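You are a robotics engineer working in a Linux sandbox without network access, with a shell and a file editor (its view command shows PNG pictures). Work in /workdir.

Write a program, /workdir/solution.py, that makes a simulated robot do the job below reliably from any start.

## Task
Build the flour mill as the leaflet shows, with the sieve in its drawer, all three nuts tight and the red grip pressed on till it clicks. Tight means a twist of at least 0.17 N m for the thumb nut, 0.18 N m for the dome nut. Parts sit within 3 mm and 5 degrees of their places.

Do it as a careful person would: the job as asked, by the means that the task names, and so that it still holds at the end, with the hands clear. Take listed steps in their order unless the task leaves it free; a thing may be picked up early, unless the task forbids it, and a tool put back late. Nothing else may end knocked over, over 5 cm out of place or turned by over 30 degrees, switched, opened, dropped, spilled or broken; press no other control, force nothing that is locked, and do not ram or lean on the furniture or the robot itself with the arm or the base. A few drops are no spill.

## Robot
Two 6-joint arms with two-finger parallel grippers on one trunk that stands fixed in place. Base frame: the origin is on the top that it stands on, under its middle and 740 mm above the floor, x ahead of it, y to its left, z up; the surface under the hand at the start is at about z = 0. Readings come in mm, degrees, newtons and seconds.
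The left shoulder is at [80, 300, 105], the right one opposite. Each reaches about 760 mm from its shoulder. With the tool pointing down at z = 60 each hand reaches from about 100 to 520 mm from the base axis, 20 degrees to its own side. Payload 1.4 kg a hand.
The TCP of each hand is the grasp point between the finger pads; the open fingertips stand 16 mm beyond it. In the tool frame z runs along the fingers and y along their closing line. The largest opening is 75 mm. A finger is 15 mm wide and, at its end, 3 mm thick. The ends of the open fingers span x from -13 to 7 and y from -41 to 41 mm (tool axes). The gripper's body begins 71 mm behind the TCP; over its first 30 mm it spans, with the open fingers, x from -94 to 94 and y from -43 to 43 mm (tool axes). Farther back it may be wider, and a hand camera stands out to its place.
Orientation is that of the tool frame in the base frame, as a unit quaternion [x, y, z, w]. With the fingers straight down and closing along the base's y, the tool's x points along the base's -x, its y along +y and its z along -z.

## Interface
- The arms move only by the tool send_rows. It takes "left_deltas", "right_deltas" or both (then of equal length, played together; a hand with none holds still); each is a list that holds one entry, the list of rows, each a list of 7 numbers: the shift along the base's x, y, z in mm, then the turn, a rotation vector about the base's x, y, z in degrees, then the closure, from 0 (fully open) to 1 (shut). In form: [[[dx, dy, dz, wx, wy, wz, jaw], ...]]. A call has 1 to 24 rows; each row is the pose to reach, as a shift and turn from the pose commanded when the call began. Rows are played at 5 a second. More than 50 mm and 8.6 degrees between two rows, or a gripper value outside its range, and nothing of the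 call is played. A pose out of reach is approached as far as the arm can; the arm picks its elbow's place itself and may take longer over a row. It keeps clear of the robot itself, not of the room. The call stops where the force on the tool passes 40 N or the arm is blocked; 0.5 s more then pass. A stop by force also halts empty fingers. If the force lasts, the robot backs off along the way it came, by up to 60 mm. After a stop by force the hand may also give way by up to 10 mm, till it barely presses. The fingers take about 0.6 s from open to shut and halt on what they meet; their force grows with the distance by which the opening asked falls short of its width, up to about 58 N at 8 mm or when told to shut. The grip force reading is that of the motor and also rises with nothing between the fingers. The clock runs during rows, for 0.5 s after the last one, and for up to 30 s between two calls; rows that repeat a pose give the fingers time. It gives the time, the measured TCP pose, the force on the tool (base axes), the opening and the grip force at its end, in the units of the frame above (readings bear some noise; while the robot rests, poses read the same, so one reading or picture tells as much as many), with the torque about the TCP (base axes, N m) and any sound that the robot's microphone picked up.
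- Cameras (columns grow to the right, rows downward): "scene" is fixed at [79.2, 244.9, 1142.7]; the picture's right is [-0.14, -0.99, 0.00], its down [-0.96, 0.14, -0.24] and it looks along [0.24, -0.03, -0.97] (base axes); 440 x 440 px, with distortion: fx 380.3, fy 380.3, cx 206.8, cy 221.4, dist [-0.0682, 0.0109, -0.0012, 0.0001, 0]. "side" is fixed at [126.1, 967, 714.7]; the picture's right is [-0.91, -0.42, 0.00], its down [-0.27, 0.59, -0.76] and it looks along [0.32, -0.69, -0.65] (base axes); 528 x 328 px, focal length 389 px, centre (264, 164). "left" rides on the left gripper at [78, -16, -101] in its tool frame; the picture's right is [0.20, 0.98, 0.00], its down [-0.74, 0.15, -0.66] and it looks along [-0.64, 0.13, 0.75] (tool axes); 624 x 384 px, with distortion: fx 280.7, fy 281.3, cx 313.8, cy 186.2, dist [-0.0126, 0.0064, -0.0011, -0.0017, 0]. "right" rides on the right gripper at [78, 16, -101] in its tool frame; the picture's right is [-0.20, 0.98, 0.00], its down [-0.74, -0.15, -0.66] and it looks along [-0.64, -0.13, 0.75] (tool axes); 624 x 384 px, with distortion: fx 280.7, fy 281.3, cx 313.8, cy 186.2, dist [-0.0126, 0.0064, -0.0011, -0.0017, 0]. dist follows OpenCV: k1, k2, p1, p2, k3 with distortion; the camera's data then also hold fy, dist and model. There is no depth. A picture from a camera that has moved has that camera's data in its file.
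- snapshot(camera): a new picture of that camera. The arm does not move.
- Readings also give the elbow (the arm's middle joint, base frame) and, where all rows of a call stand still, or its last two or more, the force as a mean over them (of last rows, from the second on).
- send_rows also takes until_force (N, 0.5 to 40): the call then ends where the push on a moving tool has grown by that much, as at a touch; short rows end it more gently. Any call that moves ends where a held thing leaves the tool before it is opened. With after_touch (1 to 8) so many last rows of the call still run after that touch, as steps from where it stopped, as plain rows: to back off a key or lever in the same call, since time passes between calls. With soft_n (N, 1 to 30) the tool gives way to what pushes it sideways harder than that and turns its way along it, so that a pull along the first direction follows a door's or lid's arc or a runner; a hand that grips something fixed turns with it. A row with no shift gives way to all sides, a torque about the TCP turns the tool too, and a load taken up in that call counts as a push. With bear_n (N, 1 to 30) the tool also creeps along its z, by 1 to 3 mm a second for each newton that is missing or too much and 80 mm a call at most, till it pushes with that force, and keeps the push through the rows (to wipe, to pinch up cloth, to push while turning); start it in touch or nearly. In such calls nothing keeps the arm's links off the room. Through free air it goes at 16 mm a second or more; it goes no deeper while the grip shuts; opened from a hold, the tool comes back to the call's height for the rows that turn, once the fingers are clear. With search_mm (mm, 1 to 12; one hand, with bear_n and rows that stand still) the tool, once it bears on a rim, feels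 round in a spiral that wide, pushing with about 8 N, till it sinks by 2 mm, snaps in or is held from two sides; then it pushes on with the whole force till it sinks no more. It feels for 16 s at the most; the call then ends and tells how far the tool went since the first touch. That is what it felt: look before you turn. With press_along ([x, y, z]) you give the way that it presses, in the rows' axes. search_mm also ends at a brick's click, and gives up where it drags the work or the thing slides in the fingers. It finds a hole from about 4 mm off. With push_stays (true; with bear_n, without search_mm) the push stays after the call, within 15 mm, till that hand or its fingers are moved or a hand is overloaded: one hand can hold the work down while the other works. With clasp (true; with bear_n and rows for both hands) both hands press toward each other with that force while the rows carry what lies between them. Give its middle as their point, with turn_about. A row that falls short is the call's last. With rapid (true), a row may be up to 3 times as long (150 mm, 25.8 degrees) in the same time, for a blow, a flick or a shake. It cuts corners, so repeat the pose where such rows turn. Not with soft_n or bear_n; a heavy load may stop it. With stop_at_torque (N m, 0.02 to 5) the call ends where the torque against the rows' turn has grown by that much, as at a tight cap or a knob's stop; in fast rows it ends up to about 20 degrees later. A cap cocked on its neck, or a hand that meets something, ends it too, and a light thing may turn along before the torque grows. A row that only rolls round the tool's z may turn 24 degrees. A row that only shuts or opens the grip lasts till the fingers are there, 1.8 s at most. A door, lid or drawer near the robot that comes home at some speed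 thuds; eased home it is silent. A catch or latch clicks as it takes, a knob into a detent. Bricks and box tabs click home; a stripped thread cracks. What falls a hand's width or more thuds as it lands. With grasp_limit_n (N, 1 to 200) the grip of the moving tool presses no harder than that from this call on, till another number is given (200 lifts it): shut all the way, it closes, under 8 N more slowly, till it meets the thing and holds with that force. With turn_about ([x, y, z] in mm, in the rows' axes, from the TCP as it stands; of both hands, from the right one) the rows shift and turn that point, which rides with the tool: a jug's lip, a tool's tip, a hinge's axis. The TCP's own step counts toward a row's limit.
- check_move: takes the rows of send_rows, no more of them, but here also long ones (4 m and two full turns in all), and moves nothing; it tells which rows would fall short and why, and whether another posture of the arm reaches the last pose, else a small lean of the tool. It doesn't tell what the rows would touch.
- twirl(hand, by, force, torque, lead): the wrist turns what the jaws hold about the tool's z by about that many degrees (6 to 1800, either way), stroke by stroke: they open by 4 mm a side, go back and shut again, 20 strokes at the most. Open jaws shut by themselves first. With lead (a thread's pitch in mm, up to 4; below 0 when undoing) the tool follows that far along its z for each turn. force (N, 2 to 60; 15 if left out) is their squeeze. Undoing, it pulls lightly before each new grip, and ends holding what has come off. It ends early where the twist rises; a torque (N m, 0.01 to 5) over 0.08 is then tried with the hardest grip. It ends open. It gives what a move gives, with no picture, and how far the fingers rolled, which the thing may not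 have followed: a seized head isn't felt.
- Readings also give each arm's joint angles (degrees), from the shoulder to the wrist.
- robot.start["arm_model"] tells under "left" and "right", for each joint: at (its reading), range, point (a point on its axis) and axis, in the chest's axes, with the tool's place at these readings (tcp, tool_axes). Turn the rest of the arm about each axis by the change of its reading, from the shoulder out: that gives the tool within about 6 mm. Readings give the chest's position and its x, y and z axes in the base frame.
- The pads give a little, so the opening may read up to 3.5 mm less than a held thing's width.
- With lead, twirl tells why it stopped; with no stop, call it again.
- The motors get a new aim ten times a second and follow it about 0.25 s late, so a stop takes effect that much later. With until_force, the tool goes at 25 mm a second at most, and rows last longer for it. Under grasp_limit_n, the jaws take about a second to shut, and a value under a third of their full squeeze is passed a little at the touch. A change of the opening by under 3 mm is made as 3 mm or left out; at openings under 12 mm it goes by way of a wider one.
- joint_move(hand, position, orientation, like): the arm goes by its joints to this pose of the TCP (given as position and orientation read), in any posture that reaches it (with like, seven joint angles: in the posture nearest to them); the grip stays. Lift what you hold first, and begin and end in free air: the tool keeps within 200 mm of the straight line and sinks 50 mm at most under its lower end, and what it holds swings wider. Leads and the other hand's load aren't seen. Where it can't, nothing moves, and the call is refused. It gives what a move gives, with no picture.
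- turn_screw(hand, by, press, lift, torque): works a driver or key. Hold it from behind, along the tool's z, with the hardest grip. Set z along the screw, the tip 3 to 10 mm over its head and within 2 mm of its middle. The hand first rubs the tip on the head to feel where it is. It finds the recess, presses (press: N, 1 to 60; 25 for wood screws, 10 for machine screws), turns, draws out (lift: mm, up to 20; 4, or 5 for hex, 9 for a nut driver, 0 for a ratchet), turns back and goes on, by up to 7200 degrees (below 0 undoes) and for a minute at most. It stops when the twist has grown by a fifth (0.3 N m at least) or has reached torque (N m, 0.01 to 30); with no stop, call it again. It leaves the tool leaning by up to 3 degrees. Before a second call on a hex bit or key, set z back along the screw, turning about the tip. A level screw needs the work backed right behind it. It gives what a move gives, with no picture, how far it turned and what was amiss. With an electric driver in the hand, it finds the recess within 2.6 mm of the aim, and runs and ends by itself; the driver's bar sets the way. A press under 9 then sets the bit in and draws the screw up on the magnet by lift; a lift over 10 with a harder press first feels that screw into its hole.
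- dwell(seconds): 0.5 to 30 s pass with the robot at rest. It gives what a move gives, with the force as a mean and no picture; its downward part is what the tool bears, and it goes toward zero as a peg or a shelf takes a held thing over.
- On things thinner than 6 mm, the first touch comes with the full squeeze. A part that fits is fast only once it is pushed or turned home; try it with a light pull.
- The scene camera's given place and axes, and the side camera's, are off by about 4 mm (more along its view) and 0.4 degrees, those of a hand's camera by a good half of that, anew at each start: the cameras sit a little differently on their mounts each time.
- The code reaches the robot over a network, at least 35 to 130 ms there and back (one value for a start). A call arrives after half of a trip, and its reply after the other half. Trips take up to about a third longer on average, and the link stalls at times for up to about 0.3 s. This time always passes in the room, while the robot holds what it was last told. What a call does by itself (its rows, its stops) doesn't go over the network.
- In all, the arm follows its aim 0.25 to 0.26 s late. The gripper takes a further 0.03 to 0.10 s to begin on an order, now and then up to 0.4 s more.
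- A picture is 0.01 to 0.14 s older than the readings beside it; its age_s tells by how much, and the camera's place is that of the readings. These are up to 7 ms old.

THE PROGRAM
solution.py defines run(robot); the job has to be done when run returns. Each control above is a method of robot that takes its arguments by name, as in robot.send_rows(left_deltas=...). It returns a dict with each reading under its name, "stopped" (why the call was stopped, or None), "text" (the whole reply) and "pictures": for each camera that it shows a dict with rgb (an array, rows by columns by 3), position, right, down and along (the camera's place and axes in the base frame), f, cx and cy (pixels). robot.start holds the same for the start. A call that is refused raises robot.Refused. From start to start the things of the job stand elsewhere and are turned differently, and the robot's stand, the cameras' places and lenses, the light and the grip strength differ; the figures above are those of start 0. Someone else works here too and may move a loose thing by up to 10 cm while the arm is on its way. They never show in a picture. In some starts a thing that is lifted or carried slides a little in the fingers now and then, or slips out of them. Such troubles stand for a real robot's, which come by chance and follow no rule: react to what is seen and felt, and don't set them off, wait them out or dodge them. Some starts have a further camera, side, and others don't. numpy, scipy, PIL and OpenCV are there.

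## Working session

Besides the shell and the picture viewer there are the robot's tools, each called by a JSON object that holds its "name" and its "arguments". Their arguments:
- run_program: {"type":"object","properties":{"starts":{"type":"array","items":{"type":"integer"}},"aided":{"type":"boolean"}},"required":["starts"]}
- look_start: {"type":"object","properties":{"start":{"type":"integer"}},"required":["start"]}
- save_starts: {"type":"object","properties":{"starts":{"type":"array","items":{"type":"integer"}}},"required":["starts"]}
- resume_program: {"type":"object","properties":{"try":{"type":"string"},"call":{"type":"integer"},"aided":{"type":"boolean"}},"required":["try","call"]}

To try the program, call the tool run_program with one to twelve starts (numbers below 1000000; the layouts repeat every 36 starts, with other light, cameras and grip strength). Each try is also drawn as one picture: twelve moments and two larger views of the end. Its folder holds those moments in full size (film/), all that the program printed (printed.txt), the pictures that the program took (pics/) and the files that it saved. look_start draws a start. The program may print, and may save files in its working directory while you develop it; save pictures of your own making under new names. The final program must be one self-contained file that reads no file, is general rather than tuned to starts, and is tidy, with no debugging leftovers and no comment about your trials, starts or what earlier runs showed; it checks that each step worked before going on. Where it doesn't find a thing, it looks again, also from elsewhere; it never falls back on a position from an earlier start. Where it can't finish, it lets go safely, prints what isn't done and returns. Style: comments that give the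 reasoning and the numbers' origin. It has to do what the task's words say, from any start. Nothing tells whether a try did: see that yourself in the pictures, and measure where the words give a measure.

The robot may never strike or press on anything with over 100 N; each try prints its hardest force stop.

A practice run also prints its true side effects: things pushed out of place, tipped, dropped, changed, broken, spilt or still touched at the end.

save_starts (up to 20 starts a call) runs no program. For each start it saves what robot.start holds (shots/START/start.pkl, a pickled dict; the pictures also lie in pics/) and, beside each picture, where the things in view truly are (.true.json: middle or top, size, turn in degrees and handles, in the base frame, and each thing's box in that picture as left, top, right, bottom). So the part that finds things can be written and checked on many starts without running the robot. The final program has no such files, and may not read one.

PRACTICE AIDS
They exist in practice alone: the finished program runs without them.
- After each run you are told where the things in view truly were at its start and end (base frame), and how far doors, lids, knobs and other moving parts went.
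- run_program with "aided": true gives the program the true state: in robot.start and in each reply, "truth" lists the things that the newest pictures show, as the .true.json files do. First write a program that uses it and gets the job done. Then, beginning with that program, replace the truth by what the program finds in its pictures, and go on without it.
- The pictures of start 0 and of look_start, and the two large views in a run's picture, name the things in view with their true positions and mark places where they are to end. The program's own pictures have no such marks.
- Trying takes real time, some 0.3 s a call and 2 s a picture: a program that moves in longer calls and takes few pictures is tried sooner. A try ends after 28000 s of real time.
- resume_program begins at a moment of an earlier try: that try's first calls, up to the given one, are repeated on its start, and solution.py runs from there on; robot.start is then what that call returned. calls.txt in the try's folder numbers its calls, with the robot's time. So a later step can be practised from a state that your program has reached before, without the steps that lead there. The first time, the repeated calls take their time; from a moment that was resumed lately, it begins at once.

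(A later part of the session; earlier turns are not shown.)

```bash
cd /workdir && cat src/p80_fit.py src/p82_drawer.py src/p85_screw.py
```

```text
# ----------------------------------------------------------------------------
# Lowering parts into their places.
# ----------------------------------------------------------------------------

# A seat: the height of a part's foot when it is home and its place there, in the frame of what it goes
# on; the heights at which that foot meets something that it has to slip over or into; how far above
# the seat it may be let go; and for a nut how far it has to be screwed down, and the thread's pitch.
Seat = collections.namedtuple("Seat", "kind z gates x y on drop thread pitch", defaults=(0, 0, "case", 0, 0, 0))
SHAFT_FOOT = 64.8
SHAFT_TOP, SHOULDER_TOP = SHAFT_FOOT + SHAFT_LENGTH, SHAFT_FOOT + 103
SIEVE_SEAT = Seat("sieve", 24, (46,), y=-8.5, on="drawer", drop=20)
CRANK_SEAT = Seat("crank", SHOULDER_TOP + 9, (SHAFT_TOP,))
DOME_SEAT = Seat("dome nut", SHOULDER_TOP + 20, (SHAFT_TOP,), thread=8, pitch=1.25)
GRIP_SEAT = Seat("grip", 10, (CRANK_PIN_TOP,), x=CRANK_PIN_X, on="crank", thread=2)
NUT_SEATS = [Seat("thumb nut", 156, (ROD_TOP,), x=x, thread=6, pitch=1.0) for x in (ROD_X, -ROD_X)]
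STACK = [
    Seat("shaft", SHAFT_FOOT, (BEARING_TOP,)),
    Seat("cone", 86.8, (SHAFT_TOP, SHOULDER_TOP), drop=32),
    Seat("ring", DECK, (SHAFT_TOP, 81.3), drop=2),
    Seat("hopper", 94, (SHAFT_TOP, 102)),
    *(Seat("pillar", DECK, (ROD_TOP,), x=x, drop=16) for x in (ROD_X, -ROD_X)),
    Seat("bridge", 146, (SHAFT_TOP, ROD_TOP)),
    *NUT_SEATS,
    Seat("bush", 147, (SHAFT_TOP, SHOULDER_TOP, 156)),
    Seat("spacer", SHOULDER_TOP, (SHAFT_TOP,)),
    CRANK_SEAT, DOME_SEAT, GRIP_SEAT,
]


def seated(seat, spin=0.0, above=0.0):
    return upright(seat.x, seat.y, seat.z + above, spin)


def plan_put(space, seat, base, grasp, turns):
    """The cost of lowering a part with this grasp onto a base at that pose, at the best of the
    (cost, spin) turns; then that spin and the height of letting go."""
    if seat is CRANK_SEAT and abs(grasp.pose[0, 3]) > CRANK_PIN_X / 2:  # held by its pin, it sags
        return math.inf, None, None
    T, top = base @ seated(seat, 0, seat.thread), seat.gates[0] - seat.z - seat.thread + 16
    heights = np.r_[np.arange(top, seat.drop + 8, -16), np.arange(seat.drop, -1, -2 if seat.drop < 30 else -4)]
    choices = [(cost + joint_cost(space.arm, [lifted(T @ spun(spin) @ grasp.pose, h) for h in (top, 0)])[0], spin)
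               for cost, spin in turns]
    lowest = {}

    def extra(spin):
        best, least = math.inf, 15.0
        for h in heights:
            # Seated, the fingertips are close over the part below: judge from 3 mm higher.
            q = space.arm.joints_for(lifted(T @ spun(spin) @ grasp.pose, h + 3))
            least = min(least, space.gap(q, opened(grasp.width, 3)) if q is not None else 0)
            if gap_cost(least) == math.inf:
                break
            if h <= seat.drop and gap_cost(least) + h / 6 < best:
                best, lowest[spin] = gap_cost(least) + h / 6, h
        return best

    cost, spin = cheapest(choices, extra)
    return cost, spin, lowest.get(spin)


def feel_in(arm, point, along, twist=0.0):
    """Bear lightly one way and sweep a spiral across it: a part goes in where it passes its hole.
    The joints' friction takes up the first 3 mm or so of the spiral's radius."""
    centre, about = arm.aim, carry(arm.aim, point)
    across = np.linalg.svd(along[None])[2][1:]
    aims = []
    for k in range(22):
        aim = turned(centre, UP * twist * math.sin(k / 2), about)
        aims.append(arm.pressing(shifted(aim, heading(45 * k)[:2] @ across * (1.5 + k / 4)), point, along * 1.5))
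    arm.send([between(centre, aims[0], 0.5), *aims, centre])


def lower(arm, thing, seat, spin, release):
    """Thread the held part down to its seat, or to so far above it."""
    world = arm.world
    base, shaft = world.the(seat.on), world.the("shaft")
    over_shaft = SHAFT_TOP in seat.gates
    if over_shaft:  # it leans by up to a degree in the play of its bearing
        shaft.put(base, seated(STACK[0]), [0.2, 0.2, 0.3, 0.7, 0.7, 0])

    def goal(z, gate):
        T = base.pose @ upright(seat.x, seat.y, z, spin)
        if gate in (SHAFT_TOP, SHOULDER_TOP):
            T[:3, 3] = carry(shaft.pose, UP * (z - SHAFT_FOOT))
        return T @ inverse(thing.local)

    def through(gate):
        return threaded(world, thing, seat, max(gate - 3.5, end + 1.5))

    def look(*more):
        thing.loosen([0.1, 0.1, 0.1, 0.3, 0.3, 0.2])
        world.look(arm, thing, base, *more)
        return world.seen[base] is not False

    end = seat.z + seat.thread + release
    if not threaded(world, thing, seat, seat.gates[0]):
        arm.travel(goal(seat.gates[0] + 16, None))
        if not look(*[shaft][:over_shaft]):
            base.loosen(lying(base.kind, 6, 4))
            if not look():
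                raise Lost(base)
    for gate in seat.gates:
        for attempt in range(4):
            if through(gate):
                break
            (arm.move if attempt else arm.push)(goal(gate + 5, gate), step=6)
            look(*[shaft][:gate == SHAFT_TOP])
            settle(arm, goal(gate + 2.5, gate), thing.local[:3, 3], 0.6, 1.5)
            world.note("aligned", difference(arm.pose @ thing.local, goal(gate, gate) @ thing.local))
            arm.glide(lifted(arm.aim, -10), 1.5)
            world.note("sank to", difference(arm.pose @ thing.local, goal(gate, gate) @ thing.local))
            if not through(gate):
                feel_in(arm, thing.local[:3, 3], -UP, 0 if thing.kind in ROUND else 2)
                world.note("felt", difference(arm.pose @ thing.local, goal(gate, gate) @ thing.local))
        if not through(gate):
            raise Trouble(f"the {thing.kind} does not go on")
    if not threaded(world, thing, seat, end + 2):
        arm.push(goal(end + 1, seat.gates[-1]), step=4)
    arm.glide(shifted(arm.aim, (goal(end, seat.gates[-1]) - arm.pose)[:3, 3] * UP - UP * (0 if release else 3)), 3)
    look()
    world.note("end", difference(thing.pose, base.pose @ upright(seat.x, seat.y, end, spin)))


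def threaded(world, thing, seat, below):
    """Is the part over its seat, with its foot below that height?"""
    x, y, z = carry(inverse(world.the(seat.on).pose), thing.place)
    return math.hypot(x - seat.x, y - seat.y) < 8 and seat.z - 12 < z < below


def let_go(arm, thing, seat, spin):
    """Open the fingers and see that the part is down on its seat, or on its thread."""
    world = arm.world
    base = world.the(seat.on)
    thing.hand_to(base)
    left, rest = thing.local, seated(seat, spin, seat.thread)
    arm.release(4)

    def expect():
        if seat is CRANK_SEAT:  # its weight tips it in the play of its hole
            thing.put(base, rest @ pose(UP, ry(8)), [1.5, 1.5, 0.7, 2, 2, 4])
        else:
            play = 1.2 if seat.gates == (SHAFT_TOP,) else 0.4
            thing.put(base, rest, [play, play, 1.2, 0.7, 0.7, 0 if thing.kind in ROUND else 1.0])

    expect()
    seen = False
    for height in (10, max(25, seat.gates[0] - left[2, 3])):
        arm.withdraw(height)
        seen = seen or world.look(arm, thing, base) or world.seen[thing]
    off = difference(thing.local, rest)
    world.note("seated", seen, off)
    if not seen and search(world, thing):
        raise Trouble(f"the {thing.kind} has fallen off")
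    if not seen:  # it was on its way down and is not on the table: its neighbours hide it
        expect()
        thing.known = True
    elif off[2] > 4 if seat is CRANK_SEAT else off[2] > 2.6 or norm(off[3:5]) > 4:
        raise Trouble(f"the {thing.kind} is not down")


def bring(world, thing, seat, turns=None):
    """Take a part and lower it to its seat at one of the (cost, spin) turns. Returns the arm and spin."""
    base = world.the(seat.on)
    turns = turns or [(0, spin) for spin in spins(thing.kind)]

    def plan(space, grasp):
        return plan_put(space, seat, base.pose, grasp, turns)[0]

    arm = world.holder(thing)
    if threaded(world, thing, seat, seat.gates[0]):  # an earlier attempt has left it part way down
        if not arm:
            (cost, arm, spin, grasp), _ = ways_to_take(world, thing, lambda *_: 0)
            if cost == math.inf:
                raise Trouble(f"neither hand gets at the {thing.kind}")
            take_hold(arm, thing, grasp, spin)
        spin, release = yaw_of(inverse(base.pose) @ thing.pose), seat.drop
        spin = spin - wrap(spin, 180) if thing.kind in TWO_FOLD else spin
    else:
        arm = fetch(world, thing, plan)
        cost, spin, release = plan_put(Space(arm, [thing]), seat, base.pose, grasp_of(arm), turns)
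        if cost == math.inf:
            raise Trouble(f"the {thing.kind} has shifted too far in the fingers")
    try:
        lower(arm, thing, seat, spin, release)
    except Lost as lost:
        if lost.thing is not thing or not threaded(world, thing, seat, seat.gates[0]):
            raise  # else it has only slid down to where it belongs
    return arm, spin


def fit_part(world, thing, seat, turns=None):
    arm, spin = bring(world, thing, seat, turns)
    let_go(arm, thing, seat, spin)
# ----------------------------------------------------------------------------
# The drawer. It is carried in as far as the fingers fit under the case's top
# plate, and then pushed home by its knob.
# ----------------------------------------------------------------------------

DRAWER_OUT, DRAWER_LET_GO = 135.0, 34.0  # how far it stands out: clear of the case's foot, and at the end
DRAWER_LIFT = 2.8  # half of the room that it has above it in the case


def in_lane(out, above=DRAWER_LIFT):
    return pose((0, -out, FLOOR + above))


def behind_knob(grasp, out):
    """The pose, in the case's frame, of shut fingers that touch the knob of a drawer that is so far out."""
    return in_lane(out, 0) @ shifted(grasp.pose, (0, -27.5, -16))


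def lane_poses(grasp):
    """The tool's poses, in the case's frame, all through putting the drawer in."""
    return ([in_lane(DRAWER_OUT, above) @ grasp.pose for above in (25, DRAWER_LIFT)]
            + [in_lane(out) @ grasp.pose for out in (85, DRAWER_LET_GO)]
            + [in_lane(DRAWER_LET_GO, 35) @ grasp.pose, behind_knob(grasp, DRAWER_LET_GO + 10), behind_knob(grasp, 0)])


def plan_lane(space, case, grasp):
    cost, qs = joint_cost(space.arm, [case @ T for T in lane_poses(grasp)])
    if cost == math.inf:
        return cost
    return cost + gap_cost(min(space.gap(q, opening) for q, opening in zip(qs, (13, 13, 13, 21, 21, 0, 0))))


def slide_in(arm):
    """Carry the held drawer into the case."""
    world = arm.world
    case, drawer = world.the("case"), world.the("drawer")

    def goal(out, above=DRAWER_LIFT):
        return case.pose @ in_lane(out, above) @ inverse(drawer.local)

    def out():
        return -carry(inverse(case.pose), drawer.place)[1]

    def look():
        drawer.loosen([0.2, 0.2, 0.2, 0.4, 0.4, 0.4])
        case.loosen(lying("case", 0.3, 0.2))
        world.look(arm, drawer, case)
        if world.seen[case] is False and not world.look(arm, case):
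            raise Lost(case)
        world.note("drawer", difference(drawer.pose, case.pose @ in_lane(0)))

    arm.travel(goal(DRAWER_OUT, 25))
    look()
    mouth = 112  # here the drawer's back comes to the case's walls
    for attempt in range(5):
        arm.move(goal(mouth + 12), step=6)
        look()
        back = carry(drawer.local, (0, 50, 23))
        settle(arm, goal(mouth + 4), back, 0.7, 1.0)
        arm.glide(shifted(arm.aim, case.pose[:3, 1] * 14), 2)
        if out() > mouth - 5:
            feel_in(arm, back, case.pose[:3, 1])
        if out() < mouth - 5:
            break
    else:
        raise Trouble("the drawer does not go into the case")
    for stop in (80, 55, DRAWER_LET_GO):
        arm.push(goal(stop), step=5, until_force=8)
        look()
    if out() > DRAWER_LET_GO + 20:
        raise Trouble("the drawer sticks")
    arm.glide(lifted(arm.aim, -5), 2)
    stands = out()
    arm.release(4)
    drawer.put(case, in_lane(stands, 0), [0.8, 2, 0.3, 0.3, 0.3, 0.8])
    arm.withdraw(35)


def push_home(world):
    arm, case, drawer = world.builder, world.the("case"), world.the("drawer")
    space = Space(arm, [drawer], alone=True)
    grasp = cheapest([(g.cost, g) for g in grasps("drawer")], lambda g: plan_lane(space, case.pose, g))[1]
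    if grasp is None:
        raise Trouble("no room to push the drawer")
    world.helper.park()
    arm.grip(0)
    for force in (3.5, 4.5, 6):  # the case itself slides at about 8 N
        arm.travel(case.pose @ behind_knob(grasp, 10 - drawer.local[1, 3]))
        arm.move(case.pose @ behind_knob(grasp, 0), step=4)
        arm.glide(arm.pressing(arm.aim, UP * 8, case.pose[:3, 1] * force), 4)
        arm.move(case.pose @ behind_knob(grasp, 10), step=8)
        arm.withdraw(20)
        drawer.put(case, in_lane(0, 0), [0.8, 3, 0.3, 0.3, 0.3, 0.5])
        case.loosen(lying("case", 1, 0.5))
        seen = world.look(arm, drawer, case)
        world.note("home", seen, difference(drawer.local, in_lane(0, 0)))
        if seen and drawer.local[1, 3] > -1.5:
            return
    raise Trouble("the drawer does not shut")


def fit_drawer(world):
    case, drawer = world.the("case"), world.the("drawer")
    if drawer.parent is not case:
        if not world.holder(drawer):
            make_site(world)
        slide_in(fetch(world, drawer, lambda space, g: plan_lane(space, case.pose, g), [(LANE, case.pose)]))
    push_home(world)
# ----------------------------------------------------------------------------
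# Nuts. The hand can't point straight down at the top of the mill, so the whole
# arm swings the leaning fingers about the thread, stroke by stroke.
# ----------------------------------------------------------------------------

NUT_HOLD = 3.5  # the fingertips stay this far over the nut's foot, clear of what it is screwed down on
NUT_PLAY = 6.0  # on the way back each finger stands off by this much
SNUG, TIGHT = 0.11, 0.24  # N m: the first firm rise, and a third over the twist that is asked for
FINGER_TIGHT = 36  # degrees from snug to where the fingers slip on the nut, at about 0.35 N m


def plan_stroke(space, kind, T):
    """The grasp and the first and last spin of the longest clockwise stroke round a nut at T."""
    best = (None, 0, 0)
    opening = opened(HOLDS[kind][0].width, NUT_PLAY)
    facing = round(space.arm.radial(T[:3, 3]) - yaw_of(T))
    for lean in (30, 35, 25, 40, 45):
        grasp, first = leaning((0, 0, NUT_HOLD), 0, lean), None
        for spin in range(facing + 80, facing - 85, -5):
            qs = [space.arm.joints_for(lifted(T @ spun(spin) @ grasp, h)) for h in (-8, 3, 12)]
            if min(map(joint_room, qs)) < 5 or space.gap(qs[1], opening, enough=8) < 4:
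                first = None
                continue
            first = spin if first is None else first
            if first - spin > best[1] - best[2]:
                best = (grasp, first, spin)
    return best


class Spanner:
    """One arm's strokes on one nut."""

    def __init__(self, arm, nut):
        self.arm, self.nut = arm, nut
        self.grasp, self.first, self.last = plan_stroke(Space(arm, [nut]), nut.kind, nut.pose)
        if self.first - self.last < 40:
            raise Trouble(f"no room to turn the {nut.kind}")
        self.width = HOLDS[nut.kind][0].width
        self.open = opened(self.width, NUT_PLAY)

    def goal(self, spin, height=0.0):
        return lifted(self.nut.pose @ spun(spin) @ self.grasp, height)

    def spin(self):
        return self.first + wrap(yaw_of(inverse(self.nut.pose) @ self.arm.pose @ inverse(self.grasp)) - self.first)

    def arc(self, start, end, height=0.0):
        """Rows of up to 20 degrees; the last is repeated, as rapid rows cut corners."""
        spins = np.linspace(start, end, int(abs(end - start) / 20.01) + 2)[1:]
        return [self.arm.aim_for(self.goal(spin, height)) for spin in (*spins, end)]

    def approach(self):
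        self.arm.grip(self.open)
        self.arm.travel(self.goal(self.first, 25))
        self.arm.world.look(self.arm, self.nut, self.nut.parent)
        self.arm.move(self.goal(self.first), step=8)

    def line_up(self):
        self.arm.world.look(self.arm, self.nut)
        settle(self.arm, self.goal(self.first), (FINGER_FRONT, 0, FINGER_TIP), 2.2, 1.6, tries=2)

    def spin_down(self, press):
        """A quick stroke and back, for a nut that runs freely."""
        forth, back = [self.arm.aim] + self.arc(self.first, self.last, -press), self.arc(self.last, self.first)
        back.insert(0, forth[-1])
        return self.arm.send(forth + back, [0] * len(forth) + [self.open] * len(back), rapid=True)

    def twist(self, by, torque=None):
        """Grip and turn till the torque is met; tells the turn made and whether it was."""
        arm, start = self.arm, self.spin()
        if abs(arm.grip(0) - self.width + 1) > 3:
            raise Trouble(f"the fingers missed the {self.nut.kind}")
        if torque:
            stopped = arm.send(self.arc(start, start - by), rapid=True, stop_at_torque=torque)
        else:
            stopped = arm.send([arm.aim_for(self.goal(start - turn)) for turn in np.linspace(0, by, 9)])
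        arm.world.note("torque", np.round(arm.torque, 2).tolist())
        end = self.spin()
        back = [arm.aim] + self.arc(end, self.first)
        arm.send(back, [self.open] * len(back), rapid=True)
        return start - end, "torque" in (stopped or "")


def screw_down(arm, nut, seat, attend=None):
    """Run a nut that sits on its thread down to its seat and tighten it. Before each stroke, attend
    is told how many millimetres are left."""
    spanner = Spanner(arm, nut)
    stroke = spanner.first - spanner.last
    arm.world.note("stroke", round(180 - lean_of(spanner.grasp)), spanner.first, spanner.last)

    def sink(turn):
        nut.local = lifted(nut.local, -turn / 360 * seat.pitch)
        nut.loosen([0, 0, 0.25, 0, 0, 0])

    spanner.approach()
    for n in range(int(16 * 360 / stroke)):
        if n % 3 == 0 or nut.local[2, 3] - seat.z < 1.8:
            spanner.line_up()
        left = nut.local[2, 3] - seat.z
        arm.world.note("left", round(left, 2))
        if attend:
            attend(left)
        # The pictures give the height to half a millimetre; within that of the seat, go by feel.
        if left > 0.8 + stroke / 360 * seat.pitch and n * stroke / 360 < seat.thread / seat.pitch + 3:
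            spanner.spin_down(6 if n < 3 else 0)  # some 3 N of push, till the thread has caught
            sink(stroke)
            continue
        turn, snug = spanner.twist(stroke, SNUG)
        arm.world.note("twist", round(turn), snug)
        sink(turn)
        for _ in range(3 if snug else 0):
            spanner.twist(FINGER_TIGHT)
            turn, tight = spanner.twist(20, TIGHT)
            arm.world.note("check", round(turn), tight)
            if tight and turn < 14:
                return spanner
    raise Trouble(f"the {nut.kind} does not get tight")


def tighten_thumb_nut(world, nut, seat):
    world.helper.park()
    screw_down(world.builder, nut, seat)
    world.builder.withdraw(30)
```

```bash
cd /workdir && cat src/p87_crank.py src/p90_site.py src/p95_run.py; cat dev/h.py
```

```text
# ----------------------------------------------------------------------------
# The crank. The shaft turns along with the dome nut, so the other hand holds
# the crank's pin meanwhile.
# ----------------------------------------------------------------------------


def steadying(world, T):
    """(cost, grasp) choices for the helping hand on the pin of a crank at T, judged by the joints and
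    by how far round the shaft the hand stays from the building arm."""
    for lean, yaw in itertools.product(range(35, 80, 10), range(0, 360, 15)):
        point = np.array([CRANK_PIN_X, 0, 12.5]) + heading(yaw) * lean / 12  # a flat hand takes it deeper
        grasp = Grasp(leaning(point, yaw, lean), 8.0, 0)
        if abs(wrap(yaw + yaw_of(T) - world.helper.radial(T[:3, 3]))) > 70:
            continue
        cost, _ = joint_cost(world.helper, [lifted(T @ grasp.pose, h) for h in (-12, 40)])
        palm = carry(T @ grasp.pose, (0, 0, -130)) - T[:3, 3]
        apart = abs(wrap(bearing(palm) - bearing(world.builder.origin[:3, 3] - T[:3, 3])))
        if cost < math.inf:
            yield cost + max(0, 125 - apart) / 8 + lean / 40, grasp


def best_steadying(world, T):
    space = Space(world.helper, [world.the("crank")], alone=True)

    def extra(grasp):
        return gap_cost(min(space.gap(world.helper.joints_for(lifted(T @ grasp.pose, h)), 24) for h in (-12, 10, 40)))

    return cheapest(steadying(world, T), extra)


def fit_crank(world):
    """It goes on where the helping hand can get at it, and clear of the rods, which it would droop on."""
    case = world.the("case")
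    turns = [(best_steadying(world, case.pose @ seated(CRANK_SEAT, spin))[0], spin)
             for spin in range(0, 360, 10) if abs(wrap(spin, 180)) > 35]
    turns = sorted(turn for turn in turns if turn[0] < math.inf)[:10]
    world.note("crank turns", np.array(turns).T)
    if not turns:
        raise Trouble("the other hand would not get at the crank")
    fit_part(world, world.the("crank"), CRANK_SEAT, turns)


def tighten_dome_nut(world):
    builder, helper = world.builder, world.helper
    case, crank, nut = world.the("case"), world.the("crank"), world.the("dome nut")
    builder.park()
    level = seated(CRANK_SEAT, yaw_of(crank.local))
    cost, grasp = best_steadying(world, case.pose @ level)
    if grasp is None:
        raise Trouble("the other hand can't get at the crank")
    world.note("steady", cost, round(180 - lean_of(grasp.pose)), round(yaw_of(crank.pose @ grasp.pose)))
    reach_for(helper, crank, grasp, 0, (40, 20, 8))
    if not 4 < helper.grip(0) < 11:
        raise Trouble("the fingers missed the crank's pin")
    # Tipped, the crank bites on the shaft and keeps that from turning.
    helper.glide(lifted(helper.aim, -6), 3)
    hold, raised = inverse(crank.pose) @ helper.pose, []

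    def attend(left):
        """The nut would jam on the tipped crank's high side, so for the last turns the crank is held
        level, and pushed toward the shaft instead."""
        if left < 4 and not raised:
            raised.append(seated(CRANK_SEAT, yaw_of(crank.local)))
            T = case.pose @ raised[0]
            helper.move(T @ hold, step=3)
            settle(helper, T @ hold, UP * FINGER_TIP, 3, 1.5, tries=2)
            helper.glide(shifted(helper.aim, -4 * T[:3, 0]), 3)
            crank.put(case, raised[0], [1, 1, 0.5, 2, 2, 2])

    screw_down(builder, nut, DOME_SEAT, attend)
    helper.release(6)
    helper.withdraw(35)
    crank.loosen([0.5, 0.5, 0.5, 3, 3, 4])
    seen = world.look(helper, crank)
    world.note("crank", seen, round(lean_of(crank.local), 1), crank.local[:3, 3], nut.local[:3, 3])
    builder.withdraw(30)
    helper.park()
    if lean_of(crank.local) > 4:
        raise Trouble("the crank is not clamped level")


def point_crank(world):
    """The leaflet shows the crank along the bridge, to the right. The tight nut turns it there."""
    arm, case, crank = world.builder, world.the("case"), world.the("crank")
    spanner = Spanner(arm, world.the("dome nut"))
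    spanner.approach()
    for _ in range(10):
        crank.put(case, seated(CRANK_SEAT, yaw_of(crank.local)), [0.8, 0.8, 0.5, 1, 1, 8])
        world.look(arm, crank, case)
        off = wrap(yaw_of(crank.local) - 160) + 160  # only a small overshoot is turned back
        world.note("crank at", round(off, 1), world.seen[crank])
        if abs(off) < 2.5:
            arm.withdraw(30)
            return
        spanner.line_up()
        turn, _ = spanner.twist(min(off, spanner.first - spanner.last))
        crank.local = spun(-turn) @ crank.local
    raise Trouble("the crank does not turn")


def fit_grip(world):
    crank, grip = world.the("crank"), world.the("grip")
    arm, spin = bring(world, grip, GRIP_SEAT)
    aim, point = arm.aim_for(crank.pose @ seated(GRIP_SEAT, spin) @ inverse(grip.local)), grip.local[:3, 3]
    world.heard = ""
    for force in (12, 18, 24, 30, 35):  # push fits take 6 to 30 N
        if arm.held and not world.heard:
            arm.glide(arm.pressing(aim, point, -UP * force), 6)
    world.note("heard", world.heard, force)
    clicked = bool(world.heard)
    arm.glide(aim, 8)
    let_go(arm, grip, GRIP_SEAT._replace(thread=0), spin)
    if not clicked and grip.local[2, 3] > GRIP_SEAT.z + 0.8:
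        raise Trouble("the grip has not clicked")
# ----------------------------------------------------------------------------
# The building site. The case is slid to where the arms reach all of the work,
# and loose parts are taken out of its way and out of the drawer's lane.
# ----------------------------------------------------------------------------

LANE = Body([box(-64, 64, -235, -75, 0, 60, "lane")], 12.0)
# The case's turn against the building arm's line of sight. The bridge can be put on only with the rods
# within 55 degrees of that line, and the hand with the ring passes a rod only beyond 30 degrees.
FACINGS = {218: 0, 322: 0, 142: 1.5, 38: 2.5}


def on_the_way(T, goal, shift, turn):
    """The case's pose with these shares of the shift and of the turn to the goal done."""
    return upright(*(T + shift * (goal - T))[:2, 3], 0, yaw_of(T) + turn * wrap(yaw_of(goal) - yaw_of(T)))


def sweep(T, goal):
    """Poses that cover the case's way; its turn lags, as the fingers slip."""
    steps = int(max(norm((goal - T)[:2, 3]) / 25, abs(wrap(yaw_of(goal) - yaw_of(T))) / 12)) + 1
    return [on_the_way(T, goal, min(1.0, k / steps * lead), k / steps)
            for k in range(1, steps + 1) for lead in (1.0, 1.6)]


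def site_cost(world, T):
    """What the arms' reach says of building the mill at T."""
    far, across = (norm((T - arm.origin)[:2, 3]) for arm in (world.builder, world.helper))
    facing = yaw_of(T) - world.builder.radial(T[:3, 3])
    off, cost = min((abs(wrap(facing - best)), cost) for best, cost in FACINGS.items())
    if not (235 < far < 450 and across < 770 and 30 < abs(wrap(facing, 180)) < 57):
        return math.inf
    return cost + max(0, off - 8) ** 2 / 25 + (max(0, 290 - far, far - 415, (across - 700) / 2) / 15) ** 2


def plan_site(world):
    """The best pose for the case, and the loose things that are in the way there."""
    case, drawer = world.the("case"), world.the("drawer")
    start = case.pose
    loose = [t for t in world.things if t.known and not t.parent and t.kind not in ("case", "rack", "leaflet")]
    fixed = [(body_of(t.kind), t.pose) for t in world.all("leaflet") + world.all("rack") if t.known]
    bodies = [(body_of(t.kind), t.pose) for t in loose] + fixed + world.obstacles + world.clutter
    outlines = [np.unique(p[p[:, 2] < 80, :2].round(), axis=0) for p in (carry(T, b.points) for b, T in bodies)]
    owner = np.repeat(np.minimum(np.arange(len(bodies)), len(loose)), [len(points) for points in outlines])
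    points = np.vstack(outlines)
    near = norm(points - start[:2, 3], axis=1) < 440
    points, owner = points[near], owner[near]

    def gaps(T, middle, half):
        """Of each outline point from a rectangle in the frame T."""
        return (np.abs((points - T[:2, 3]) @ T[:2, :2] - middle) - half).max(1)

    least = np.minimum(8, gaps(start, 0, 75) - 2)
    goals = [(0, start)]
    for dx, dy in itertools.product(range(-160, 161, 16), repeat=2):
        x, y = start[:2, 3] + (dx, dy)
        radial = world.builder.radial(np.array([x, y, 0]))
        for yaw in [yaw_of(start)] + [radial + facing + off for facing in FACINGS for off in (0, 7, -7)]:
            goals.append((4 + math.hypot(dx, dy) / 40 + abs(wrap(yaw - yaw_of(start))) / 40, upright(x, y, 0, yaw)))
    blockers = {}

    def extra(n):
        T = goals[n][1]
        in_lane = owner[gaps(T, (0, -152), (62, 77)) < (8 if n else 4)]
        if len(loose) in in_lane:
            return math.inf
        swept = [owner[gaps(on, 0, 75) < least] for on in sweep(start, T)] if n else []
        blocking = set(np.concatenate([in_lane[in_lane != loose.index(drawer)], *swept]))
        if len(loose) in blocking:
            return math.inf
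        blockers[n] = [loose[k] for k in sorted(blocking)]
        return sum(3 + body_of(thing.kind).reach / 30 for thing in blockers[n])

    def lane_cost(n):
        space = Space(world.builder, [case, drawer, *blockers[n]], [(body_of("case"), goals[n][1])], alone=True)
        return cheapest([(g.cost, g) for g in grasps("drawer")], lambda g: plan_lane(space, goals[n][1], g))[0]

    choices = [(cost + site_cost(world, T), n) for n, (cost, T) in enumerate(goals)]
    choices = sorted((cost + extra(n), n) for cost, n in choices if cost < math.inf)
    cost, n = cheapest(choices[:60], lane_cost)
    if n is None:
        raise Trouble("no place to build the mill")
    world.note("site", round(cost, 1), start[:2, 3], round(yaw_of(start)), "to", goals[n][1][:2, 3], round(yaw_of(goals[n][1])), [t.kind for t in blockers[n]])
    return goals[n][1] if n else None, blockers[n]


def shift_case(world, goal):
    """Slide the case toward the goal pose, as far as one grasp allows. It weighs more than a hand may
    lift, so the hand only takes half of the weight, which halves the friction."""
    arm, case = world.builder, world.the("case")
    space, sense = Space(arm, [case], alone=True), np.sign(wrap(yaw_of(goal) - yaw_of(case.pose)))

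    def reach(grasp):
        """The share of the way that the hand can go; it has to turn a third more than the case."""
        for share in np.linspace(0, 1.3, 14):
            T = on_the_way(case.pose, goal, min(share, 1), share) @ grasp.pose
            cost, qs = joint_cost(arm, [T, lifted(T, 30)])
            if cost == math.inf or space.gap(qs[0], FULL_OPENING) < 4:
                return share - 0.1
        return 1.3

    # The slip should bring the rod toward the middle between the fingers.
    choices = [(14 - 10 * reach(g) + sense * wrap(yaw_of(g.pose), 180) / 24, g) for g in grasps("case")]
    _, _, choice = best_pick(space, "case", case.pose, [c for c in choices if reach(c[1]) > 0])
    if choice is None:
        raise Trouble("the hand can't get at the case")
    world.helper.park()
    reach_for(arm, case, choice[1], 0, (60, 25, 10))
    shut_on(arm, case, choice[1])
    level = arm.aim[2, 3]
    arm.glide(lifted(arm.aim, 26), 10)  # the arm gives about 0.45 N for each mm
    for _ in range(10):
        miss, turn = (goal - case.pose)[:3, 3] * (1, 1, 0), wrap(yaw_of(goal) - yaw_of(case.pose))
        slip = sense * wrap(yaw_of(inverse(case.pose) @ arm.pose), 180)
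        world.note("case", miss, round(turn), round(slip))
        n, centre = int(max(norm(miss) / 8, abs(turn) / 3)) + 1, carry(arm.read, case.local[:3, 3])
        aims = [shifted(turned(arm.aim, UP * turn * k / n, centre), miss * k / n) for k in range(1, min(n, 11) + 1)]
        aims = list(itertools.takewhile(lambda T: joint_room(solve_joints(inverse(arm.origin) @ T)) > 2, aims))
        if norm(miss) < 5 and abs(turn) < 3 or slip > 30 or not aims:
            break
        arm.send(aims + aims[-1:])
        case.loosen([1.5, 1.5, 1.5, 2, 2, 2 + min(abs(turn), 33) / 4])
        world.look(arm, case)
    arm.glide(pose((*arm.read[:2, 3], level), arm.read[:3, :3]), 10)
    arm.release(8)
    case.put(None, upright(*case.place[:2], 0, yaw_of(case.pose)), lying("case", 3, 3))
    world.look(arm, case)
    arm.withdraw(60)
    world.look(arm, case)


def make_site(world):
    case = world.the("case")
    for _ in range(14):
        goal, blockers = plan_site(world)
        if blockers:
            way = [] if goal is None else [(body_of("case"), T) for T in sweep(case.pose, goal)]
            goal = case.pose if goal is None else goal
            space = Space(world.builder, [case, *blockers], alone=True)
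            thing = blockers[0]
            wanted = [g for g in grasps(thing.kind)
                      if (plan_lane(space, goal, g) < 4 if thing.kind == "drawer" else g.cost < 0.6)]
            relay(world, thing, wanted, way + [(LANE, goal)])
        elif goal is not None:
            shift_case(world, goal)
        else:
            return
    raise Trouble("the case does not get to its place")
# ----------------------------------------------------------------------------
# The job.
# ----------------------------------------------------------------------------


def steps(world):
    """The leaflet's steps in their order, as (what it is, how it is done)."""
    part = functools.partial
    yield "finding the parts", survey
    yield "the sieve", part(fit_part, thing=world.the("sieve"), seat=SIEVE_SEAT)
    yield "the drawer", fit_drawer
    unused = list(world.things)
    for seat in STACK[:STACK.index(CRANK_SEAT)]:
        thing = next(t for t in unused if t.kind == seat.kind)
        unused.remove(thing)
        yield f"the {seat.kind}", part(fit_part, thing=thing, seat=seat)
        if seat.pitch:
            yield f"tightening the {seat.kind}", part(tighten_thumb_nut, nut=thing, seat=seat)
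    yield "the crank", fit_crank
    yield "the dome nut", part(fit_part, thing=world.the("dome nut"), seat=DOME_SEAT)
    yield "tightening the dome nut", tighten_dome_nut
    yield "pointing the crank", point_crank
    yield "the grip", fit_grip


def recover(world, trouble):
    """Get the empty hands clear, and find again what was lost."""
    for arm in world.arms.values():
        if not arm.held and norm(arm.joints.read - PARKED[arm.side]) > 8:
            with contextlib.suppress(Trouble):
                arm.release(6)
                arm.withdraw(45)
    if isinstance(trouble, Lost):
        thing = trouble.thing
        thing.missed.append(thing.place)
        if thing.parent is None or thing.parent.kind == "rack":
            if not search(world, thing):
                show(world, thing, True)


def insist(world, step):
    """Do a step, with up to five attempts."""
    for attempt in range(5):
        try:
            return step(world)
        except Trouble as trouble:
            if attempt == 4:
                raise
            print(f"Trying again: {trouble}.")
            world.note("TROUBLE", trouble)
            with contextlib.suppress(Trouble):
                recover(world, trouble)


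def run(robot):
    world = World(robot)
    todo = list(steps(world))
    try:
        while todo:
            insist(world, todo[0][1])
            del todo[0]
        print("The mill is built.")
    except Trouble as trouble:
        print(f"Giving up: {trouble}. Not done: {', '.join(name for name, _ in todo)}.")
    for arm in world.arms.values():
        with contextlib.suppress(Trouble):
            if arm.held:
                set_aside(arm)
        with contextlib.suppress(Trouble):
            arm.park()
"""dev harness: logging, overlays, truth, checkpoints"""
import sys,os,time,pickle,json,traceback,glob
sys.path.insert(0,'/workdir/dev')
import mill; from mill import *
from k import watchdog
np.set_printoptions(precision=1,suppress=True,linewidth=170)
KIND={'mill case':'case','flour drawer':'drawer','flour sieve':'sieve','mill shaft':'shaft','grinding cone':'cone','grinding ring':'ring','mill hopper':'hopper','bridge bar':'bridge','bearing bush':'bush','copper spacer':'spacer','crank grip':'grip'}
LOG=[None]; N=[0]; T0=time.time()
def log(*a):
    if LOG[0] is None: LOG[0]=open('log.txt','w')
    print(*a,file=LOG[0],flush=True)
def tpose(t):
    k=KIND.get(t['name'],t['name']); T=upright(t['centre'][0],t['centre'][1],t['foot_top_z'][0],t['yaw'])
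    if k=='drawer': T=T@pose((0,20,0))
    if k=='crank': T=T@pose((-42,0,0))
    return k,T
def from_truth(w,things,grip=None,sig=2.0):
    seen={}
    for t in things:
        k,T=tpose(t)
        if k not in SHAPES: continue
        th=w.all(k)[seen.get(k,0)]; seen[k]=seen.get(k,0)+1; th.put(None,T,lying(k,sig,2)); th.known=True
    s=w.the('shaft').place; ps=sorted((p.place for p in w.all('pillar')),key=lambda p:norm(p-s))
    r=w.the('rack'); r.put(None,upright(ps[0][0],ps[0][1],0,bearing(s-ps[1])-90),lying('rack',sig,2)); r.known=True
    if grip: g=w.the('grip'); g.put(None,upright(*grip),lying('grip',4,0)); g.known=True
def overlay(w,pic,eye,res,z=2):
    im=cv2.resize(pic.rgb[:,:,::-1],None,fx=z,fy=z,interpolation=cv2.INTER_CUBIC)
    for t,ok in res.items():
        if ok is None: continue
        s=Sight(pic,eye,t.solids,t.pose,w.hiders(t))
        for u in s.pixels(s.points): cv2.circle(im,tuple(np.round((u+.5)*z-.5).astype(int)),0 if ok else 1,(255,255,0) if ok else (255,0,255),-1)
    return im[::-1,::-1].copy()
class Tap:
    """wraps robot: numbers and logs calls"""
    def __init__(s,robot): s.robot=robot; s.start=robot.start; s.Refused=robot.Refused; s.last=robot.start
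    def __getattr__(s,name):
        def f(**k):
            N[0]+=1; t0=time.time()
            try: r=getattr(s.robot,name)(**k)
            except s.Refused as e: log(N[0],name,'REFUSED',e); raise
            if 'truth' in r: s.truth=r['truth']
            if name=='snapshot':
                c=k['camera']; os.makedirs('raw',exist_ok=True); pickle.dump({a:b for a,b in r['pictures'][c].items() if a!='rgb'},open(f'raw/{N[0]:04d}_{c}.pkl','wb')); cv2.imwrite(f'raw/{N[0]:04d}_{c}.png',r['pictures'][c]['rgb'][:,:,::-1],[cv2.IMWRITE_PNG_COMPRESSION,1])
            if name=='send_rows':
                h=[x for x in k if x.endswith('_deltas')][0]; rows=k[h][0]; h=h[:-7]
                odd=[l for l in r['text'].split('\n') if not l.startswith(('left_','right_','time','chest','left joints','right joints','truth'))]
                log(N[0],f"t={r['time']:.1f} r{time.time()-t0:.1f}",h[0],len(rows),'d',np.array(rows[-1][:6]),'j%.2f'%rows[-1][6],{a:b for a,b in k.items() if not a.endswith('_deltas')} or '','got',np.array(r[h+'_position'])-s.last[h+'_position'],turn_vector(read_pose(r,h)[:3,:3]@read_pose(s.last,h)[:3,:3].T),'z',r[h+'_position'][2],'w',r[h+'_gripper_width'],r[h+'_grasp_force'],'F',np.array(r.get(h+'_mean force',r[h+'_wrist_force'])),'M',r[h+'_ft_torque'],odd or '',r['stopped'] or '')
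            elif name!='snapshot': log(N[0],name,{a:b for a,b in k.items() if not a.endswith('_deltas')},[l for l in r['text'].split('\n') if not l.startswith(('left_','right_','time','chest','left joints','right joints','truth'))])
            if 'time' in r: s.last=r
            return r
        return f
FITS=[]
def log_fit(self,picture,eye,thing,found,wide):
    link=self.belief.link(thing,eye)
    with open('fits.pkl','ab') as f: pickle.dump(dict(n=N[0],lens=(picture.focal,picture.centre,picture.dist),table=picture.table,eye=eye.pose,kind=thing.kind,T=thing.pose,cov=link@self.belief.cov@link.T,nudge=found.nudge,edge=found.edge,fill=found.fill,good=found.good,wide=wide,others=[(t.kind,t.pose) for t in self.things if t.known and t is not thing],hands=[(a.width,a.pose) for a in self.arms.values()]),f)
    FITS.append(f"{thing.kind}{' WIDE' if wide else ''}{'' if found.good else ' BAD'} n{found.count} e{found.edge:.2f} f{-1 if found.fill is None else found.fill:.2f} s{found.surprise:.0f} d{norm(found.nudge[:3]):.1f}")
World.log_fit=log_fit
_look=World.look; _snap=World.snapshot
def snap(self,arm=None): self.lastpic=_snap(self,arm); return self.lastpic
def look(self,arm,*wanted,**k):
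    FITS.clear(); t=time.time(); res=_look(self,arm,*wanted,**k)
    log(N[0],'look',f'{time.time()-t:.1f}s',' | '.join(FITS))
    if SAVE[0]: os.makedirs('ov',exist_ok=True); cv2.imwrite(f'ov/{N[0]:04d}.jpg',overlay(self,self.lastpic,arm.eye.pose,self.seen),[1,88])
    return res
SAVE=[True]
World.look=look; World.snapshot=snap
def checkpoint(obj,w,name):
    r,p=w.robot,getattr(w,'lastpic',None); w.robot=None; w.lastpic=None
    pickle.dump((N[0],obj),open(f'ck_{name}.pkl','wb')); w.robot=r; log('== checkpoint',name,'call',N[0],f'real {time.time()-T0:.0f}s')
def restore(path,robot):
    watchdog(1500); N[0],w=pickle.load(open(path,'rb')); w.robot=Tap(robot)
    for t in w.things: t.solids=SHAPES[t.kind]
    return w.robot,w

def versus(w,*kinds):
    """estimate against truth for things in the newest pictures"""
    for t in getattr(w.robot,'truth',[]):
        k,T=tpose(t)
        if k in kinds:
            th=min(w.all(k),key=lambda x:norm(x.place-T[:3,3])); log('   truth',k,t['centre'],t['foot_top_z'],'yaw',t['yaw'],'tilt',t.get('tilt'),'| est',th.place,'yaw %.1f lean %.1f'%(yaw_of(th.pose),lean_of(th.pose)))
World.note=lambda self,*a: log('  *',*a)

def refind(w,t):
    """dev: take the thing's place from the truth"""
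    w.robot.snapshot(camera='scene'); L=[tpose(x) for x in w.robot.truth]; others=[o for o in w.all(t.kind) if o is not t]
    L=[T for k,T in L if k==t.kind and all(norm(o.place-T[:3,3])>10 for o in others)]
    t.put(None,L[0],lying(t.kind,2,2)); t.known=True; log('refound',t.kind,t.place)
def fetch(w,a,t,g):
    for i in range(2):
        c,spin=plan_pick(Space(a,[t]),t.kind,t.pose,g)
        try: return pick(a,t,g,spin)
        except Trouble as e: log('TROUBLE',e); a.move(lifted(a.pose,60)); refind(w,t)
    raise Trouble('fetch')
def sync(w,robot):
    for s,a in w.arms.items():
        a.note(read_pose(robot.start,s)); a.aim=a.read; a.width=a.opening=robot.start[s+'_gripper_width']
def tr(w,name,near=None):
    L=[t for t in w.robot.truth if t['name']==name]
    return min(L,key=lambda t:-t['centre'][2]) if L else None
```

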